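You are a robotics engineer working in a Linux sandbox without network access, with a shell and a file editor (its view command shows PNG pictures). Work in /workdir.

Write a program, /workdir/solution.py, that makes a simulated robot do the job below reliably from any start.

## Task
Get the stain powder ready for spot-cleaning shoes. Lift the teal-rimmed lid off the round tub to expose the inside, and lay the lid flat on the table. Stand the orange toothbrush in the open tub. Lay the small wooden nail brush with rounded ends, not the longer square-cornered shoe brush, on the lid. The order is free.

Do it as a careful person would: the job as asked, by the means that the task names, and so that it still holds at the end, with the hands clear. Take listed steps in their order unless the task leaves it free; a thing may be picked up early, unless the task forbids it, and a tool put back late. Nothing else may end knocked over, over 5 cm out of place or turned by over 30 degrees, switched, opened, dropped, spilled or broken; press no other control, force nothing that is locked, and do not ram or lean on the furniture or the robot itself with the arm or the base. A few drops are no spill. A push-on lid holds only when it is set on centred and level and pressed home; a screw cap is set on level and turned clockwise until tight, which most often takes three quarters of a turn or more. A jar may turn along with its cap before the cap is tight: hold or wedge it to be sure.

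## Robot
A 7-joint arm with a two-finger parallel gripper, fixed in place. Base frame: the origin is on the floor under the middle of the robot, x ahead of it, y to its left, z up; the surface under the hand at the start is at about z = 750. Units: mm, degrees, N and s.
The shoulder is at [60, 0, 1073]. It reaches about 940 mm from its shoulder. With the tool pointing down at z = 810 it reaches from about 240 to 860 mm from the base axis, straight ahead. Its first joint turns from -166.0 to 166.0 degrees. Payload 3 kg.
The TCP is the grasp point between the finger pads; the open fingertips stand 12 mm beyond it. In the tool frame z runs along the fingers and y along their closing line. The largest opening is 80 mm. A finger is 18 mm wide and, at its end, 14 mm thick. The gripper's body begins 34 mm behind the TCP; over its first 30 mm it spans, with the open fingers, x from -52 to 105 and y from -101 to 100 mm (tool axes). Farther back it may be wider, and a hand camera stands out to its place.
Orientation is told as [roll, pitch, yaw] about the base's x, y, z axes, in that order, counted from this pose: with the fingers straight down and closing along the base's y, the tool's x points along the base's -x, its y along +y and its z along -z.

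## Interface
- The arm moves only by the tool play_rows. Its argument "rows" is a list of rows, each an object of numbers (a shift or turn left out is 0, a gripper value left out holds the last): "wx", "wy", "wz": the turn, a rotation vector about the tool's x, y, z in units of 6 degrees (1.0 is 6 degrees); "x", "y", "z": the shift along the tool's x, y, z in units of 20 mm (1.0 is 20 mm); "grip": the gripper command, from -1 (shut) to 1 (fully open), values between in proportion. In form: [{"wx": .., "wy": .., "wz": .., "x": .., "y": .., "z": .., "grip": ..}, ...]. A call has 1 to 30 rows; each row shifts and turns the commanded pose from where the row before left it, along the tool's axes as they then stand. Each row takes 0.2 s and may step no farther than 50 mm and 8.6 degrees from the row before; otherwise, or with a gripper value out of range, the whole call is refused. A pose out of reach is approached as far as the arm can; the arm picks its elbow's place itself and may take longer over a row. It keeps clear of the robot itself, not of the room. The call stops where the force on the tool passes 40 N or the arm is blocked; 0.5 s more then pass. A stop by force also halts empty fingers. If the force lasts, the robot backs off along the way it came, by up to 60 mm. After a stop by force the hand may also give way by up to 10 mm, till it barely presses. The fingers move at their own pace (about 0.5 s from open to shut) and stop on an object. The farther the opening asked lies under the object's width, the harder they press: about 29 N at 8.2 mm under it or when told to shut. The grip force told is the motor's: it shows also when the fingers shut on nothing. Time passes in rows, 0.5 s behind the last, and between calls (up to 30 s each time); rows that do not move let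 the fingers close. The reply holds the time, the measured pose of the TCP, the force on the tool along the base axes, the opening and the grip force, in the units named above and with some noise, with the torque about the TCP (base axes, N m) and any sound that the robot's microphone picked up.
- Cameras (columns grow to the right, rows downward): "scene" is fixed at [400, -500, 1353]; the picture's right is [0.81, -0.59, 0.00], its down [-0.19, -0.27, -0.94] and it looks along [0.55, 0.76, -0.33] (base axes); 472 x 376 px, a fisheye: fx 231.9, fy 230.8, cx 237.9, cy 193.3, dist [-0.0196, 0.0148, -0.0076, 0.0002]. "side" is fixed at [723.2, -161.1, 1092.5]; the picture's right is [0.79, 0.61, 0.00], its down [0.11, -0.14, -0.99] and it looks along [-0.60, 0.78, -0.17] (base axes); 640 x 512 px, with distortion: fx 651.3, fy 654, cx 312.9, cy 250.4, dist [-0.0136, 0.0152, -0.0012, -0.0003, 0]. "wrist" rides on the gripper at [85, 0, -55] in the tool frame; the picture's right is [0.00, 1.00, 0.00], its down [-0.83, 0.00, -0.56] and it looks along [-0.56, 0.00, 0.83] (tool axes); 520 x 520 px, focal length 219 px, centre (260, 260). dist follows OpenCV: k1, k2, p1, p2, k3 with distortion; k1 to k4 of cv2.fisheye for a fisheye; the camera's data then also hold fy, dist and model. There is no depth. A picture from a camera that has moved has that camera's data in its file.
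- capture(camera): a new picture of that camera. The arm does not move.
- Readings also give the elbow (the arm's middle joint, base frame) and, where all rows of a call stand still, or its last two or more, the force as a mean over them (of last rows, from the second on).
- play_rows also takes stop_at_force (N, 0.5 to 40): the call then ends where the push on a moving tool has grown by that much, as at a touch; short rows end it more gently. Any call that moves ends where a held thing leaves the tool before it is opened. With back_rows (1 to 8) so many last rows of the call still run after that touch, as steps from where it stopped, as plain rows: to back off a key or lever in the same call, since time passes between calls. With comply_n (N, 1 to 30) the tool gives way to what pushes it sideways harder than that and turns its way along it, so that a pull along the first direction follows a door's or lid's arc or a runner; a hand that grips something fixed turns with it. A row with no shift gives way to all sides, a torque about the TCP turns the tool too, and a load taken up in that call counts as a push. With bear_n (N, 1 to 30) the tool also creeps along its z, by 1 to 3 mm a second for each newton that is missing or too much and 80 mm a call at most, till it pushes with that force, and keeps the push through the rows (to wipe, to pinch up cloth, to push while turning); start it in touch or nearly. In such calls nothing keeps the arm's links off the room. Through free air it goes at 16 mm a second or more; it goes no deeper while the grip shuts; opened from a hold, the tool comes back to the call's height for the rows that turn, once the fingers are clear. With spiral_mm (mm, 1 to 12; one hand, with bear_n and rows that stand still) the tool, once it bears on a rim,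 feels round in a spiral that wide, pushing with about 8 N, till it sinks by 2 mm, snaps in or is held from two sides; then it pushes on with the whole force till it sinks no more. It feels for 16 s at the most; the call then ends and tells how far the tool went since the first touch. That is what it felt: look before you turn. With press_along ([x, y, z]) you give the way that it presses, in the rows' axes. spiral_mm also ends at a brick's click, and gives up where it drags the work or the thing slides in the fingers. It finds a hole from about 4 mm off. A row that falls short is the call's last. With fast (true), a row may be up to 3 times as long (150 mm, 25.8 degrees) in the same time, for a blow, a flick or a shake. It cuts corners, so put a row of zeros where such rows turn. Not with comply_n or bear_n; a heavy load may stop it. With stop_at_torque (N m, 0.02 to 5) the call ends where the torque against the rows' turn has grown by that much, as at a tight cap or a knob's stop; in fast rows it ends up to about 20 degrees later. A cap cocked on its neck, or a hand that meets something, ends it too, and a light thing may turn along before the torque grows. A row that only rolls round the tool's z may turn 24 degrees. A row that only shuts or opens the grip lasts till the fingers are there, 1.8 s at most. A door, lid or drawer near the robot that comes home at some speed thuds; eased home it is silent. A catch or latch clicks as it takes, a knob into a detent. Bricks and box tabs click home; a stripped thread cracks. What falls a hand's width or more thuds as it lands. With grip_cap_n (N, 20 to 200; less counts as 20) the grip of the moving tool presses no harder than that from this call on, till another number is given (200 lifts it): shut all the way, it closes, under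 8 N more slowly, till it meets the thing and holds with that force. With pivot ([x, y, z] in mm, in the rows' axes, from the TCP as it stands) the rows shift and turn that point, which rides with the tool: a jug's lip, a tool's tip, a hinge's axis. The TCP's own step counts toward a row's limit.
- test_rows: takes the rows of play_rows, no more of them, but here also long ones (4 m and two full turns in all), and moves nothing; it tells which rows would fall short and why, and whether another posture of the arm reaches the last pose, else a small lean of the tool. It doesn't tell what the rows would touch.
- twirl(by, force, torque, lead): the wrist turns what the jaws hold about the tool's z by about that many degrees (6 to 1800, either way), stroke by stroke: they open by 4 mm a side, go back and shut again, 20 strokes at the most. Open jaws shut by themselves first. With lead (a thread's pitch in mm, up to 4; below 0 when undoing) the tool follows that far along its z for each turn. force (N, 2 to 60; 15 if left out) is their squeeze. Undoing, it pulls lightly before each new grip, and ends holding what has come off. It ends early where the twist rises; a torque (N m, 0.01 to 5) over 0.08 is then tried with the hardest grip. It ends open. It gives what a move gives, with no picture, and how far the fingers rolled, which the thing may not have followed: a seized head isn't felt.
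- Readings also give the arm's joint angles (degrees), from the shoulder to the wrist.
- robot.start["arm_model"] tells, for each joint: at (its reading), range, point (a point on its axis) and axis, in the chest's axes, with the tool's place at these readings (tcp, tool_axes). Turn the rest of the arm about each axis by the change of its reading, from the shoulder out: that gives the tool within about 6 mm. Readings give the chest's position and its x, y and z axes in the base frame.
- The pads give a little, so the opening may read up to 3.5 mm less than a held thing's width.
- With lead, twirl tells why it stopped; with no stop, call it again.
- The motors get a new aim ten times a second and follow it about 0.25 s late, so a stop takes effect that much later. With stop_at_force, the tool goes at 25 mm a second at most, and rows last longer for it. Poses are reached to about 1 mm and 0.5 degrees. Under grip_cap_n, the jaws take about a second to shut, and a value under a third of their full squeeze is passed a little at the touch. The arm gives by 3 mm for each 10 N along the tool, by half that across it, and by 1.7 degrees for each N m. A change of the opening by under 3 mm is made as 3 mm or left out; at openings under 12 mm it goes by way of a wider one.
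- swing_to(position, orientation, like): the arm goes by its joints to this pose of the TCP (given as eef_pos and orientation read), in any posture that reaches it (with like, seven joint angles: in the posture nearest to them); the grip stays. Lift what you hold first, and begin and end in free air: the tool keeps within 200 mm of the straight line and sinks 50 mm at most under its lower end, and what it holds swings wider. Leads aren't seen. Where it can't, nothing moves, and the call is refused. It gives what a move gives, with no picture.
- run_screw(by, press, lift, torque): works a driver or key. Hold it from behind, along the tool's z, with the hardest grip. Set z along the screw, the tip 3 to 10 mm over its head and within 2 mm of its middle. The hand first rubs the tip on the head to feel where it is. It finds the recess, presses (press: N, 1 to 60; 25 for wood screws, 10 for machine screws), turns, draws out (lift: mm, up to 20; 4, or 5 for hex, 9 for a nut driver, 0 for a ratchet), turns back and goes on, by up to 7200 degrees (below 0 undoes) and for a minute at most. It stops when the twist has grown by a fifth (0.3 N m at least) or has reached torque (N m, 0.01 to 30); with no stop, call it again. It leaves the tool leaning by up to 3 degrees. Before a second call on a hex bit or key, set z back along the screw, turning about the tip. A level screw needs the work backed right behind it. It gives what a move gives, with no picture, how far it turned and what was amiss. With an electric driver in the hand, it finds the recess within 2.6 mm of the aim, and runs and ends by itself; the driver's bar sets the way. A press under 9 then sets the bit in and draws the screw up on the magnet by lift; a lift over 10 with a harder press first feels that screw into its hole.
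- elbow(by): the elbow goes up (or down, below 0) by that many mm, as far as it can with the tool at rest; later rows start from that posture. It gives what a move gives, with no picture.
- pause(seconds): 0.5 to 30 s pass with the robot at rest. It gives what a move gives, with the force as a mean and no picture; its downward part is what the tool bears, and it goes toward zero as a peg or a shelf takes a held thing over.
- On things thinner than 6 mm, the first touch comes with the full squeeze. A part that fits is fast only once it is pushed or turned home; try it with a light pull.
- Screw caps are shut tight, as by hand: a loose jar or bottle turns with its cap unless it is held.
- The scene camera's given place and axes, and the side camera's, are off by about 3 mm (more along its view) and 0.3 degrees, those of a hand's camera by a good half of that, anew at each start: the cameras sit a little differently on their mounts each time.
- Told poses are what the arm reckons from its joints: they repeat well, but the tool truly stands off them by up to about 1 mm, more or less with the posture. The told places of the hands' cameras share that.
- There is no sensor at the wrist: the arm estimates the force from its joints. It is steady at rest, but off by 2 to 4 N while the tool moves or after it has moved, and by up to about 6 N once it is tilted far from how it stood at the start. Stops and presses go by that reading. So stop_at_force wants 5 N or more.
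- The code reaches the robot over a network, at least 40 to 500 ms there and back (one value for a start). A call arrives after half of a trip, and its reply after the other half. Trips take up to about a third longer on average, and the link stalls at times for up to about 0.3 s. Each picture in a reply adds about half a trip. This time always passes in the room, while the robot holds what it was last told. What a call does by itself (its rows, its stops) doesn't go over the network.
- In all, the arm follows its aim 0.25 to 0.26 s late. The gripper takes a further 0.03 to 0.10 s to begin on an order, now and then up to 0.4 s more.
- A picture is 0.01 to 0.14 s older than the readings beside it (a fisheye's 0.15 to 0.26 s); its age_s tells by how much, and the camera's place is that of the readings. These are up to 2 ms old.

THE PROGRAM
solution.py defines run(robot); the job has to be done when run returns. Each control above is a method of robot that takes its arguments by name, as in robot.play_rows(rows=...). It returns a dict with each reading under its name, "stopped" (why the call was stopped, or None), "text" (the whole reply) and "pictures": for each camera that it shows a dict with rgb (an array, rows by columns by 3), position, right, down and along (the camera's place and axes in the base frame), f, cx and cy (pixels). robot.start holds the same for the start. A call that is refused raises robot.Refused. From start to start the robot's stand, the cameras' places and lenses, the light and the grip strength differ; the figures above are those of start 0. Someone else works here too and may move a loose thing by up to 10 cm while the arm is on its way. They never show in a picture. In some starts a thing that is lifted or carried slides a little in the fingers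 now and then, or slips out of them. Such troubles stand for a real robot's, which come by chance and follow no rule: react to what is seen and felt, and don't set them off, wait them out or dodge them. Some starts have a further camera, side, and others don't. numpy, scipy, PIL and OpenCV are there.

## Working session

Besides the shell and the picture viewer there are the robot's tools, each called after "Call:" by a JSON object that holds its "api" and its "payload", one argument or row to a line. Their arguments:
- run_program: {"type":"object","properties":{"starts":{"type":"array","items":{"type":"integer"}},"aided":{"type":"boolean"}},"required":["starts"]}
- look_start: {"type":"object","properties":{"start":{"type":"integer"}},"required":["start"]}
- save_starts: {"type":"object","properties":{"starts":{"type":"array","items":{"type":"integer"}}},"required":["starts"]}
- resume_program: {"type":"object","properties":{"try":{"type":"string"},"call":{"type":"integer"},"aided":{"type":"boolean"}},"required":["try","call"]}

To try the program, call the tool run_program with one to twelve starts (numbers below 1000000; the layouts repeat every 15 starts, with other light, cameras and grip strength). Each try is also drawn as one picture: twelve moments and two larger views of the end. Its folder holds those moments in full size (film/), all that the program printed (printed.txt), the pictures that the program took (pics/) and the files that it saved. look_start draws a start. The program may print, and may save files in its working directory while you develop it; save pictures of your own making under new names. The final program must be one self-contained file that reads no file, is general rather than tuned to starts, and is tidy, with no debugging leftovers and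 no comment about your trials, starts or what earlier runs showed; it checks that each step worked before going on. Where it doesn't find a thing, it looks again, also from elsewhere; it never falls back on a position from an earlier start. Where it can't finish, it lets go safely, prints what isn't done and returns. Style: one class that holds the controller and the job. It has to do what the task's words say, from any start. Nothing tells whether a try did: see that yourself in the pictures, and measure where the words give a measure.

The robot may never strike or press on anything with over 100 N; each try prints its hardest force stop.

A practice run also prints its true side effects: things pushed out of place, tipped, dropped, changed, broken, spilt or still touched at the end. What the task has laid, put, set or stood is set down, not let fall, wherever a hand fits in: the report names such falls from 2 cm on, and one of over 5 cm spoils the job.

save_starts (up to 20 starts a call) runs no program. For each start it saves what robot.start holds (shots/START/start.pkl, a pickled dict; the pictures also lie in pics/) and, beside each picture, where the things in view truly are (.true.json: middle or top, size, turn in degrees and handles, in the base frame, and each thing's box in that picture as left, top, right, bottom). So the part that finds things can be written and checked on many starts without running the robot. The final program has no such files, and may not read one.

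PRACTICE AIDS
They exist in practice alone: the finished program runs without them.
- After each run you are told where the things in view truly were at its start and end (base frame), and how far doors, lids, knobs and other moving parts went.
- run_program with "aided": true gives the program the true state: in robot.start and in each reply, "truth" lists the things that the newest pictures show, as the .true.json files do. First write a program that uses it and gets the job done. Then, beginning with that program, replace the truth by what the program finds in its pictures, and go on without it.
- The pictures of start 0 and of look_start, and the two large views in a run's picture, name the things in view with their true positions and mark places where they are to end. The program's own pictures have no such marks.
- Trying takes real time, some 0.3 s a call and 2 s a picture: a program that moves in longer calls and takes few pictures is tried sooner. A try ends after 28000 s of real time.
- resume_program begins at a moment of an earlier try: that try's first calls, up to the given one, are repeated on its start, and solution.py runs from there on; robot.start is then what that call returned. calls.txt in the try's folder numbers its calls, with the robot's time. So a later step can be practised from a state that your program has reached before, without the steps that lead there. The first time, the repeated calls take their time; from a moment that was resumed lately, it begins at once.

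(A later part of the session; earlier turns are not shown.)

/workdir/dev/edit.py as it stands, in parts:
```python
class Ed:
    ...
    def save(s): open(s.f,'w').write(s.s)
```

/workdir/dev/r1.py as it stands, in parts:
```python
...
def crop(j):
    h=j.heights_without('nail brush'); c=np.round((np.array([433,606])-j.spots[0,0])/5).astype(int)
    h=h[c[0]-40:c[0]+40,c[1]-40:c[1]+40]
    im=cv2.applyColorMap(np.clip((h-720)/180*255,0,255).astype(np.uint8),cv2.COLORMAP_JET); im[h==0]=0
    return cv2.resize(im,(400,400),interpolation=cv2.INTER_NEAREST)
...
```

```bash
cd /workdir && sed -n 440,870p solution.py
```

```text
    # Looking

    def look(self):
        return read_picture(self.robot.capture(camera='wrist')['pictures']['wrist'], self.gain, self.place, self.opening)

    def survey(self):
        """Finds the things from above, maps what stands around them and notes which steps are done."""
        views = []
        if self.held:
            self.recover()
        self.grip(80)
        for side, pitch in ((-45, 8), (5, 8), (40, 8), (0, 30)):
            spot = np.add(LOOKOUTS[self.lookout % len(LOOKOUTS)], (0, side))
            self.travel(pose(at_height(spot, TABLE + 470), [0, pitch, 0], CAMERA))
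            if not views:
                self.note(self.robot.elbow(by=200))
            views.append(self.look())
        self.spots = grid(views[1].position[:2] + (120, 0), 450, MAP_CELL)
        # False matches seldom agree between two baselines.
        narrow, wide = (map_heights(stereo_points(views[0], view), self.spots) for view in views[1:3])
        self.heights = np.minimum(wide, ndimage.grey_dilation(narrow, 3) + 8)

        def sightings(find, *arguments):
            return filter(None, (find(view, *arguments) for view in views[2::-1] + views[3:]))

        closed_tub = next(sightings(find_lid, LID_ON_TUB), None)
        tub = closed_tub or next(sightings(find_open_tub), None)
        lid = closed_tub or next(sightings(find_lid, LID_ON_TABLE), None)
        nail_brush = next(filter(self.lies_low, sightings(find_nail_brush)), None)
        stands = tub and not closed_tub and toothbrush_stands(views[:3], tub)
        toothbrush = None if stands else next(filter(self.lies_low, sightings(find_toothbrush)), None)
        things = {'tub': tub, 'lid': lid, 'nail brush': nail_brush, 'toothbrush': toothbrush}
        checks = {'lid': lid and tub and not closed_tub, 'toothbrush': stands,
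                  'nail brush': lid and nail_brush and distance(nail_brush.at, lid.at) < 30}
        self.things = {name: thing for name, thing in things.items() if thing}
        self.done = {name for name, holds in checks.items() if holds}

    def lies_low(self, thing):
        """Whether the map bears out that a thing lies on the table, and isn't something higher up before it."""
        around = self.heights[distance(self.spots, thing.at) < 35]
        return len(around) > 0 and np.mean(abs(around - TABLE - 20) < 35) > 0.5

    def surveyed(self, name):
        if name not in self.things:
            self.lookout += 1
            raise RuntimeError(f'the {name} is not in sight')
        return self.things[name]

    def read_map(self, layer, xy):
        return ndimage.map_coordinates(layer, (xy - self.spots[0, 0]).T / MAP_CELL, order=0)

    def heights_without(self, left_out):
        """The height map with the known things drawn in by their sizes, and one of them left out."""
        heights = self.heights.copy()
        gaps = {name: outside(thing, self.spots, *SIZES[name][:2]) for name, thing in self.things.items()}
        for name, gap in gaps.items():
            heights[(gap < 20) & (heights > TABLE - 15) & (heights < TABLE + SIZES[name][2] + 25)] = TABLE
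        for name, gap in gaps.items():
            top = SIZES[name][2] + (70 if name == 'tub' and 'toothbrush' in self.done else 0)
            if name != left_out:
                heights[gap < 0] = np.maximum(heights[gap < 0], TABLE + max(top, 21))
        return heights

    def obstacles(self, left_out):
        heights = self.heights_without(left_out)
        walls = [at_height(self.spots[heights > z], z) for z in np.arange(TABLE + 40, TABLE + 330, 20)]
        return np.concatenate([np.dstack([self.spots, heights])[heights > TABLE + 20], *walls])

    def room(self, left_out):
        """For each spot of the map, how far bare table reaches all round it."""
        heights = self.heights_without(left_out)
        bare = ndimage.binary_closing(abs(heights - TABLE) < 20, iterations=2) & (heights < TABLE + 20)
        return ndimage.distance_transform_edt(bare) * MAP_CELL

    def watch_tub(self, find, yaw, height):
        """Looks down on the tub until it is seen twice in one place, and gives its middle."""
        at, rise = self.things['tub'].at, 215
        for _ in range(5):
            self.travel(pose(at_height(at - 20 * unit(yaw), RIM + rise), [0, 0, yaw], CAMERA), height)
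            tub = find(self.look())
            if tub and distance(tub.at, at) < 8:
                return tub.at
            at, rise = (tub.at, rise) if tub else (at, min(rise + 60, 335))
            height = 0
        raise RuntimeError('the tub is no longer where it was')

    # The lid

    def choose_side(self, tub):
        """The heading along which the level hand gets to the tub with the most room."""
        points = self.obstacles('tub')

        def merit(turn):
            heading = bearing(tub) + 70 + turn
            places = [pose(at_height(tub - out * unit(heading), RIM - 9), sideways(heading, 5), UPPER_FINGER_EDGE)
                      for out in (46, 66)]
            return min(12, *(clearance(points, place, 30) for place in places)) - abs(turn) / 5

        return bearing(tub) + 70 + max(np.arange(-20, 21, 5), key=merit)

    def choose_lid_spot(self, tub, heading):
        """Bare table near the tub, with room for the lid and for the hand that lays it."""
        points, room = self.obstacles('lid'), self.room('lid')[::3, ::3]
        spots = self.spots[::3, ::3]
        fitting = (room > LID_RADIUS + 15) & (distance(spots, tub) > 150) & (distance(spots, tub) < 260)
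        if not fitting.any():
            self.lookout += 1
            raise RuntimeError('no room for the lid is in sight')

        def merit(option):
            spot, space = option
            gaps = [clearance(points, place, 80) for place in self.letting_down(spot, heading)]
            gaps += [outside(self.things[name], spot, *SIZES[name][:2]) - 130 for name in GRIPS if name in self.things]
            return min(space - LID_RADIUS, *gaps, 45) - distance(spot, tub) / 10

        return max(zip(spots[fitting], room[fitting]), key=merit)[0]

    def pry_lid(self, beside):
        """Brings the shut fingers up under the lid's edge and spreads them until it pops."""
        self.move(beside(72, RIM + 30, 5, UPPER_FINGER_EDGE), 20)
        self.feel_way(beside(72, RIM - 9, 5, UPPER_FINGER_EDGE))
        self.move(beside(TUB_RADIUS, RIM - 9, 5, UPPER_FINGER_EDGE), 3, loaded=True)
        self.move(beside(TUB_RADIUS, RIM - 1, 0, UPPER_FINGER_EDGE), 1.5, loaded=True)
        for opening in (12, 16, 20, 24, 28):
            if not self.lid_is_loose:
                self.grip(opening)
        self.grip(0)
        self.move(beside(68, RIM - 1, 0, UPPER_FINGER_EDGE), 4, loaded=True)
        if not self.lid_is_loose:
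            raise RuntimeError('the lid has not come loose')

    def pinch_lid(self, place, opening):
        self.grip(opening)
        self.move(place, 3, loaded=True)
        self.grip(0)
        if not 5 < self.opening < 14:
            self.release(opening)
            raise RuntimeError("the fingers missed the lid's edge")
        self.held = SimpleNamespace(name='lid', origin=place, opening=opening, width=self.opening)

    def lift_lid(self, beside):
        """Pinches the loose lid's edge, draws it out over the rim, takes a deeper hold there and lifts it."""
        self.move(beside(80, RIM + 6), 12)
        self.pinch_lid(beside(49, RIM + 6), 36)
        for out, z in ((49, RIM + 14), (66, RIM + 14), (66, RIM + 6)):
            self.move(beside(out, z), 4, loaded=True)
        self.pinch_lid(beside(52, RIM + 6), 40)
        self.move(beside(52, RIM + 28), 5)
        self.check_hold()

    def push_lid_back(self, tub, heading):
        """Slides a lid that has got away from the hand back over the tub, and the tub back to its place."""
        outer, inner = (pose(at_height(tub + out * unit(heading), RIM - 3), [0, 0, heading], FINGERTIP)
                        for out in (100, 64))
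        self.recover()
        if clearance(self.obstacles('tub'), outer, 0) > 5:
            self.grip(0)
            self.travel(shifted(outer, z=30))
            self.feel_way(outer)
            self.move(inner, 2, touch=8)
            self.move(outer, 10)

    def take_off_lid(self):
        """Pops the lid, takes it by its edge with the hand level and lays it on the table."""
        self.surveyed('lid')
        tub = self.surveyed('tub').at
        heading = self.choose_side(tub)
        ahead, spot = unit(heading), self.choose_lid_spot(tub, heading)
        tub = self.watch_tub(lambda view: find_lid(view, LID_ON_TUB), 0, RIM + 160)
        # Prying pushes the tub on a little, so that it ends at a known distance from the fingers.
        middle = tub if self.lid_is_loose else tub + 5.5 * ahead

        def beside(out, z, dip=0, tool_point=FINGERTIP):
            return pose(at_height(middle - out * ahead, z), sideways(heading, dip), tool_point)

        self.grip(0)
        self.move(pose(at_height(middle - 115 * ahead, RIM + 150), [0, 0, heading - 90]))
        self.move(pose(at_height(middle - 115 * ahead, RIM + 100), sideways(heading, 5)))
        if not self.lid_is_loose:
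            self.pry_lid(beside)
        try:
            self.lift_lid(beside)
        except RuntimeError:
            self.push_lid_back(tub, heading)
            raise
        self.lay_lid(spot, heading)

    @staticmethod
    def letting_down(spot, heading):
        """Poses of the open hand that bring the lid's near edge to the table and tip it off the finger."""
        return [pose(at_height(spot - out * unit(heading), TABLE + 3), sideways(heading, dip), LOWER_OPEN_FINGERTIP)
                for out, dip in ((60, 46), (72, 68), (100, 68))]

    def lay_lid(self, spot, heading):
        """Sets the lid's far edge on the table, then lets the near edge down on the lower finger."""
        def leaning(slope, z):
            place = pose(at_height(spot + 49 * unit(heading), z), sideways(heading, slope), HELD_LID_FAR_EDGE)
            return np.r_[place[:3], sideways(heading, min(slope, 46))]

        self.move(leaning(0, RIM + 23), 25)
        self.move(leaning(90, TABLE + 12), 15)
        self.check_hold()
        # Swinging round the far edge's place rights a lid that has sagged in the fingers.
        for slope, gap in ((80, 8), (70, 7), (62, 6), (54, 4), (46, 1)):
            self.move(leaning(slope, TABLE + gap), 4, touch=18)
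        self.release(80)
        for place in self.letting_down(spot, heading):
            self.move(place, 4)

    # The brushes

    def choose_hold(self, name, holds):
        """The best of these holds that leaves the hand room, or None."""
        thing, points, merits = self.surveyed(name), self.obstacles(name), {}
        for hold in holds:
            place = self.hold_pose(name, thing, hold)
            gap, twist = clearance(points, place, hold.opening), abs(place[5] - bearing(place) - 45)
            if gap > 6 and twist < 142:
                merits[hold] = (min(gap, 18) + hold.opening / 4 - abs(hold.aside)
                                - abs(hold.shift) / 3 - abs(hold.lean) / 4 - abs(place[5]) / 90)
        return max(merits, key=merits.get, default=None)

    @staticmethod
    def hold_pose(name, thing, hold):
        yaw = wrist_yaw(thing.heading + hold.turn, thing.at)
        spot = thing.at - hold.shift * unit(yaw) - hold.aside * unit(yaw + 90)
        return pose(at_height(spot, GRIPS[name].z + abs(hold.lean) / 8), [0, hold.lean, yaw])

    def held_brush(self, place):
        """Where the brush in the hand is, with the hand at this pose."""
        return SimpleNamespace(at=place[:2] + self.held.hold.shift * unit(place[5]), heading=place[5])

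    def loaded_clearance(self, points, place):
        """How far the hand and the brush in it stay from the points."""
        name = self.held.name
        beside = outside(self.held_brush(place), points[:, :2], *SIZES[name][:2])
        above = place[2] - (GRIPS[name].z - TABLE) - points[:, 2]
        return min(clearance(points, place, self.held.width), np.maximum(beside, above).min(initial=100))

    def hover_over(self, name, holds):
        """Brings the hand above a brush and corrects its place from there, until it is seen to lie still."""
        hold, steady = None, False
        for looks in range(6):
            hold = hold and self.choose_hold(name, [hold]) or self.choose_hold(name, holds)
            if not hold:
                self.lookout += 1
                raise RuntimeError(f'the hand has no room at the {name}')
            thing = self.things[name]
            above = shifted(self.hold_pose(name, thing, hold), z=HOVER)
            if abs(self.opening - hold.opening) > 3:
                self.grip(hold.opening)
            way = distance(above, self.aim)
            self.travel(above, TRAVEL_HEIGHT if way > 35 else 0)
            if steady and way < 10:
                return hold
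            seen = GRIPS[name].find(self.look())
            if not seen or distance(seen.at, thing.at) > 30:
                break
            turned = (seen.heading - thing.heading + 90) % 180 - 90
            steady = looks > 0 and max(distance(seen.at, thing.at), abs(turned)) < 1 + 2 * looks
            self.things[name] = SimpleNamespace(at=seen.at, heading=thing.heading + turned)
        raise RuntimeError(f'the {name} is no longer where it was')

    def pick_up(self, name, holds):
        """Takes a brush, and notes how it lies in the grip."""
        hold, grip = self.hover_over(name, holds), GRIPS[name]
        place = self.hold_pose(name, self.things[name], hold)
        if self.move(place, 4, touch=8):
            if self.aim[2] > place[2] + 4:
                raise RuntimeError(f'something is in the way at the {name}')
            self.move(shifted(self.aim, z=1.5))
        self.grip(0)
        self.held = SimpleNamespace(name=name, hold=hold, origin=self.aim, opening=hold.opening, width=self.opening)
        if not grip.widths[0] < self.opening < grip.widths[1]:
            self.release(hold.opening)
            raise RuntimeError(f'the fingers missed the {name}')
        view = self.look()
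        end = near_end(view, grip.end_mask(view), self.held_brush(place), grip.end_z)
        if end is None or abs(end - SIZES[name][0] / 2) > grip.leeway:
            raise RuntimeError(f'the {name} is not held as planned')
        self.held.view, self.held.end = view, end
        self.lift()

    def lift(self):
        """Lifts a brush, first drawing it out from under whatever overhangs it."""
        points = self.obstacles(self.held.name)

        def merit(draw):
            gaps = (clearance(points, shifted(self.aim, draw, 4), self.held.width),
                    self.loaded_clearance(points, shifted(self.aim, draw, LIFT)))
            return min(*gaps, 10) - distance(draw, 0) / 8

        draw = max((reach * unit(heading) for reach in (0, 12, 24, 36) for heading in range(0, 360, 45)), key=merit)
        if draw.any():
            self.move(shifted(self.aim, z=4))
            self.move(shifted(self.aim, draw), 5)
            self.held.origin = shifted(self.held.origin, draw)
        self.move(shifted(self.held.origin, z=LIFT), 10)
        self.check_hold()

    def carry(self, goal):
        """Takes a lifted brush to above a pose, as low as it can go and on the flattest arc that is clear.

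        The arc keeps away from the table's edge, so that a brush that slips stays on the table.
        """
        points, start = self.obstacles(self.held.name), self.aim
        goal = np.r_[goal[:2], start[2], goal[3:]]
        inland = ndimage.distance_transform_edt(ndimage.binary_fill_holes(self.heights > TABLE - 25)) * MAP_CELL
        margin = np.clip(min(self.loaded_clearance(points, place) for place in (start, goal)) - 2, 3, 12)

        def is_clear(path):
            edge = self.read_map(inland, path[:, :2])
            return (edge.min() >= min(60, edge[0], edge[-1]) and abs(np.diff(path[:, 5])).max() < 7.5
                    and all(self.loaded_clearance(points, place) > margin for place in path[1:-1]))

        across = unit(bearing(goal - start) + 90)
        bows = [np.r_[out * across, 0, 0, 0, turn] for out in range(-180, 181, 12) for turn in (0, 30, -30, 55, 80)]
        bows.sort(key=lambda bow: distance(bow[:2], 0) + abs(bow[5]) / 4)
        shares = np.linspace(0, 1, 14 + int(distance(start, goal) / 12))[:, None]
        paths = (shifted(start, z=rise) + shares * (goal - start) + np.sin(np.pi * shares) * bow
                 for rise, bow in product((0, 50, 130), bows))
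        path = next(filter(is_clear, paths), None)
        if path is None:
            self.travel(goal)
        else:
            self.move(path[0], 20)
            self.follow(np.r_[[self.aim], path[1:]])
            self.move(goal, 20)
        self.check_hold()

    def set_down(self, place):
        if self.move(place, 2.5, touch=6) and self.aim[2] > place[2] + 22:
            raise RuntimeError(f'something is under the {self.held.name}')
        self.release(self.held.opening)
        self.move(shifted(self.aim, z=60), 15)

    def lay_nail_brush(self):
        name, lid = 'nail brush', self.surveyed('lid')
        self.surveyed('tub')
        self.pick_up(name, NAIL_BRUSH_HOLDS)
        points, hold = self.obstacles(name), self.held.hold._replace(turn=0, aside=0)
        places = [shifted(self.hold_pose(name, SimpleNamespace(at=lid.at, heading=heading), hold), z=LID_HEIGHT)
                  for heading in bearing(lid.at) + np.arange(-75, 166, 15)]
        place = max(places, key=lambda option: (min(clearance(points, option, hold.opening), 55)
                                                - abs(option[5] - self.aim[5]) / 10))
        self.carry(place)
        if not lid_lies_at(self.look(), lid.at):
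            raise RuntimeError('the lid is no longer where it was')
        self.set_down(shifted(place, z=-7))

    def shift_toothbrush(self):
        """Lays a toothbrush whose butt is hemmed in on a spot where the hand can get at it."""
        name = 'toothbrush'
        self.pick_up(name, SHAFT_HOLDS)
        thing, points, room = self.things[name], self.obstacles(name), self.room(name)
        options = []
        for spot, turn in product(grid(thing.at, 150, 30).reshape(-1, 2), (0, 25, -25, 90, -90)):
            laid = SimpleNamespace(at=spot, heading=thing.heading + turn)
            line = spot + np.linspace(-95, 95, 9)[:, None] * unit(laid.heading)
            places = [self.hold_pose(name, laid, hold) for hold in (self.held.hold, BUTT_HOLDS[0])]
            if (self.read_map(room, line).min() > 30
                    and all(abs(place[5] - bearing(place) - 45) < 135 for place in places)):
                gap = min(25, *(clearance(points, place, 40) for place in places))
                options.append((gap - distance(spot, thing.at) / 50 - abs(turn) / 20, places[0]))
        if not options:
            raise RuntimeError('no free spot for the toothbrush is in sight')
        place = max(options, key=lambda option: option[0])[1]
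        self.carry(place)
        self.set_down(place)

    def stand_toothbrush(self):
        """Takes the toothbrush by its butt, tips it upright and lowers its head into the powder."""
        self.surveyed('tub')
        if not self.choose_hold('toothbrush', BUTT_HOLDS):
            self.shift_toothbrush()
            return
        self.pick_up('toothbrush', BUTT_HOLDS)
        head = (self.held.end - 259, 0, 6.5)
        tub = self.watch_tub(find_open_tub, self.aim[5], RIM + 45)
        heading = bearing(tub) + 75

        def head_at(ahead, z):
            return pose(at_height(tub + ahead * unit(heading), z), [0, 78, heading - 180], head)

        self.move(head_at(0, RIM + 30), 25)
        self.check_hold()
        if held_grip_end(self.look()) < held_grip_end(self.held.view) - 20:
            raise RuntimeError('the toothbrush has sagged in the fingers')
        self.feel_way(head_at(0, RIM - 40), 8)
        self.move(head_at(17, TABLE + 35), 12)
        self.move(head_at(17, TABLE - 2), 3, touch=5)
        self.move(shifted(self.aim, z=1))
        self.grip(self.held.width + 6)
        self.release(60)
        self.move(shifted(self.aim, -45 * unit(heading), 45), 10)

    # The whole job

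    def run(self):
        steps = {'lid': self.take_off_lid, 'nail brush': self.lay_nail_brush, 'toothbrush': self.stand_toothbrush}
        tries = dict.fromkeys(steps, TRIES)
        self.swing_to_work()
        for _ in range(len(steps) * TRIES + 3):
            try:
                self.survey()
                left = [name for name in steps if name not in self.done and tries[name]]
                if not left or not (tries['lid'] or 'lid' in self.done):
                    break
                # After the lid the brushes take turns, as one may lie in the other's way.
                name = 'lid' if 'lid' in left else max(left, key=tries.get)
                tries[name] -= 1
                steps[name]()
            except (RuntimeError, self.robot.Refused) as trouble:
                print(f'Trouble: {trouble}')
                try:
                    self.recover()
                except (RuntimeError, self.robot.Refused) as further:
                    print(f'Trouble while withdrawing: {further}')
        goals = {'lid': 'the lid lies on the table', 'nail brush': 'the nail brush lies on the lid',
                 'toothbrush': 'the toothbrush stands in the tub'}
        for name, goal in goals.items():
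            print(f'Done: {goal}.' if name in self.done else f'NOT done: it is not seen that {goal}.')


def run(robot):
    Job(robot).run()
```

View /workdir/runs/052_start2010/film.png

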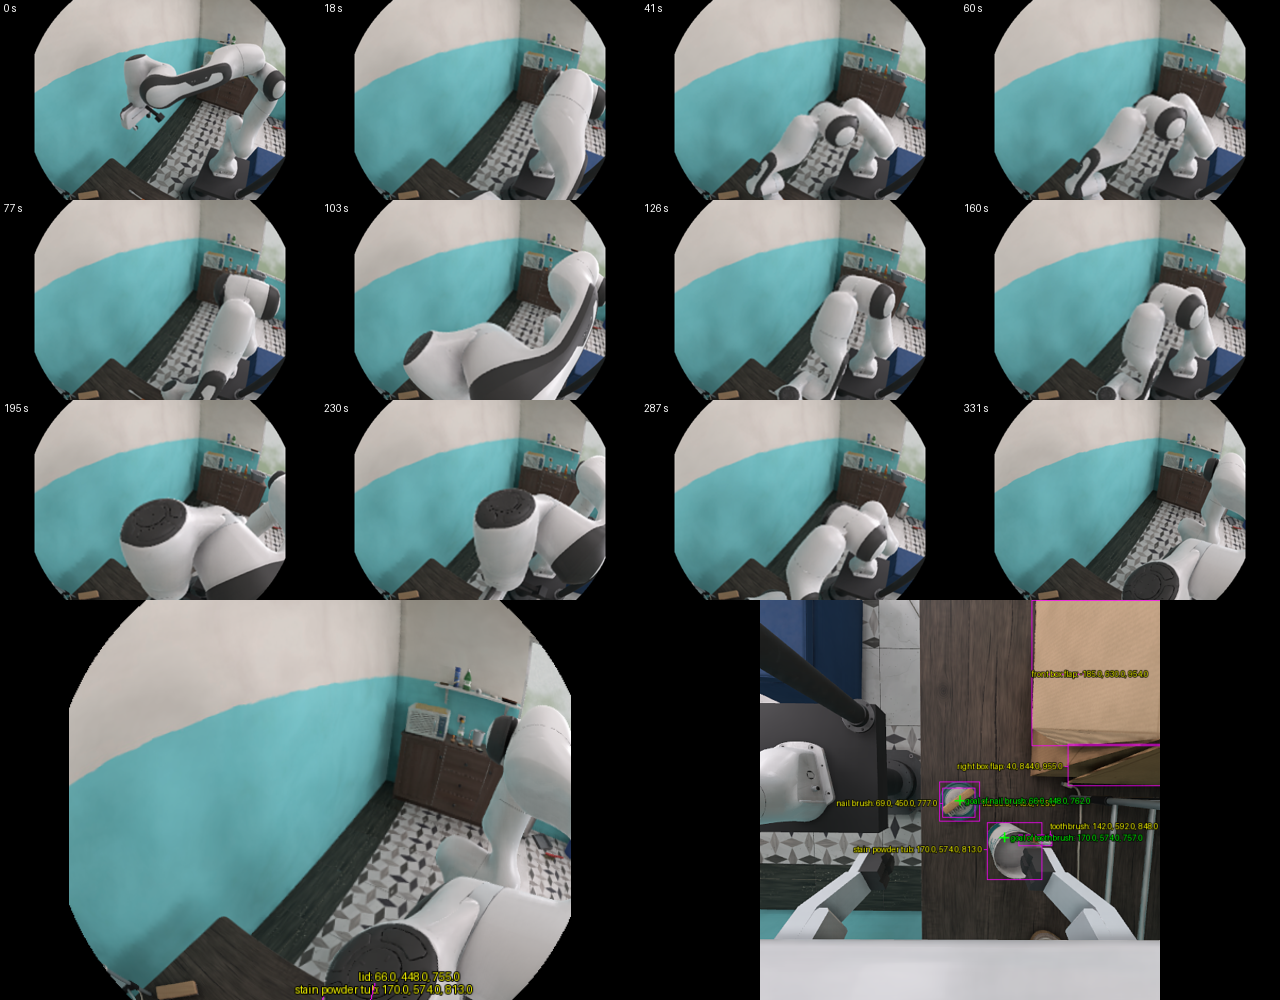

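```bash
cd /workdir && ls runs/052_start2010/pics | grep png | tr '\n' ' '; echo; cut -c1-110 runs/052_start2010/calls.txt | head -170
```

```text
000_scene.png 000_side.png 000_wrist.png 006_wrist.png 008_wrist.png 011_wrist.png 013_wrist.png 016_wrist.png 065_wrist.png 067_wrist.png 070_wrist.png 072_wrist.png 077_wrist.png 080_wrist.png 085_wrist.png 095_wrist.png 097_wrist.png 099_wrist.png 102_wrist.png 107_wrist.png 109_wrist.png 113_wrist.png 117_wrist.png 120_wrist.png 134_wrist.png 136_wrist.png 138_wrist.png 140_wrist.png 146_wrist.png 148_wrist.png 150_wrist.png 153_wrist.png 158_wrist.png 161_wrist.png 163_wrist.png 165_wrist.png 171_wrist.png 173_wrist.png 175_wrist.png 177_wrist.png 183_wrist.png 185_wrist.png 187_wrist.png 189_wrist.png 194_wrist.png 196_wrist.png 200_wrist.png 210_wrist.png 219_wrist.png 221_wrist.png 223_wrist.png 225_wrist.png 
1 2.4 s swing_to
2 4.4 s play_rows
3 6.4 s play_rows
4 7.7 s elbow
5 8.2 s capture
6 9.9 s play_rows
7 10.4 s capture
8 12.1 s play_rows
9 12.6 s capture
10 14.4 s play_rows
11 14.9 s capture
12 18.3 s play_rows
13 18.8 s capture
14 20.9 s play_rows
15 23.7 s play_rows
16 26.9 s play_rows
17 29.0 s play_rows
18 31.8 s play_rows
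19 34.2 s play_rows
20 36.2 s play_rows
21 37.6 s play_rows
22 39.0 s play_rows
23 41.0 s play_rows
24 42.5 s play_rows
25 44.0 s play_rows
26 47.4 s play_rows
27 48.7 s play_rows
28 50.1 s play_rows
29 52.2 s play_rows
30 53.6 s play_rows
31 55.0 s play_rows
32 57.0 s play_rows
33 58.4 s play_rows
34 60.5 s play_rows
35 62.9 s play_rows
36 65.5 s play_rows
37 67.5 s play_rows
38 69.5 s play_rows
39 71.3 s play_rows
40 73.4 s play_rows
41 75.4 s play_rows
42 77.0 s play_rows
43 79.8 s play_rows
44 81.6 s play_rows
45 84.2 s play_rows
46 85.4 s play_rows
47 88.4 s play_rows
48 92.1 s play_rows
49 93.4 s elbow
50 93.9 s capture
51 95.7 s play_rows
52 96.2 s capture
53 98.0 s play_rows
54 98.5 s capture
55 100.3 s play_rows
56 100.8 s capture
57 103.4 s play_rows
58 106.1 s play_rows
59 108.7 s play_rows
60 109.2 s capture
61 110.7 s play_rows
62 111.2 s capture
63 112.7 s play_rows
64 117.2 s play_rows
65 119.1 s play_rows
66 119.6 s capture
67 121.8 s play_rows
68 126.1 s play_rows
69 128.1 s play_rows
70 129.7 s play_rows
71 132.0 s play_rows
72 135.3 s play_rows
73 136.8 s elbow
74 137.2 s capture
75 138.9 s play_rows
76 139.4 s capture
77 141.0 s play_rows
78 141.5 s capture
79 143.3 s play_rows
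80 143.8 s capture
81 146.6 s play_rows
82 148.8 s play_rows
83 151.4 s play_rows
84 151.8 s capture
85 153.3 s play_rows
86 153.8 s capture
87 158.7 s play_rows
88 160.1 s play_rows
89 160.6 s capture
90 162.8 s play_rows
91 164.8 s play_rows
92 167.4 s play_rows
93 167.9 s capture
94 172.0 s play_rows
95 172.4 s capture
96 176.5 s play_rows
97 178.5 s play_rows
98 181.9 s play_rows
99 183.1 s play_rows
100 184.5 s play_rows
101 185.9 s play_rows
102 188.4 s play_rows
103 189.8 s play_rows
104 191.4 s play_rows
105 195.2 s play_rows
106 196.8 s elbow
107 197.2 s capture
108 199.0 s play_rows
109 199.5 s capture
110 201.1 s play_rows
111 201.6 s capture
112 203.4 s play_rows
113 203.9 s capture
114 207.1 s play_rows
115 208.3 s play_rows
116 210.0 s play_rows
117 211.4 s elbow
118 211.9 s capture
119 213.5 s play_rows
120 214.0 s capture
121 215.6 s play_rows
122 216.2 s capture
123 218.1 s play_rows
124 218.6 s capture
125 221.7 s play_rows
126 222.9 s play_rows
127 225.7 s play_rows
128 227.5 s elbow
129 228.1 s capture
130 229.7 s play_rows
131 230.2 s capture
132 231.8 s play_rows
133 232.3 s capture
134 234.2 s play_rows
135 234.7 s capture
136 237.8 s play_rows
137 239.0 s play_rows
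138 241.6 s play_rows
139 242.9 s elbow
140 243.4 s capture
141 245.0 s play_rows
142 245.6 s capture
143 247.2 s play_rows
144 247.7 s capture
145 249.6 s play_rows
146 250.1 s capture
147 253.4 s play_rows
148 254.6 s play_rows
149 257.9 s play_rows
150 259.3 s elbow
151 259.9 s capture
152 261.5 s play_rows
153 262.1 s capture
154 263.7 s play_rows
155 264.2 s capture
156 266.1 s play_rows
157 266.5 s capture
158 269.1 s play_rows
159 271.8 s play_rows
160 274.2 s play_rows
161 274.7 s capture
162 276.2 s play_rows
163 276.6 s capture
164 278.1 s play_rows
165 282.5 s play_rows
166 284.5 s play_rows
167 284.9 s capture
168 286.5 s play_rows
169 288.1 s play_rows
170 289.8 s play_rows
```

```bash
cd /workdir && python -c "
from PIL import Image
ns=['097','136','148','161','173','185','194','200','221']
W=Image.new('RGB',(520*3,420*3))
for i,n in enumerate(ns):
    W.paste(Image.open(f'runs/052_start2010/pics/{n}_wrist.png').crop((0,0,520,420)),((i%3)*520,(i//3)*420))
W.save('dev/m2010.png')
"
```

```text
(no output)
```

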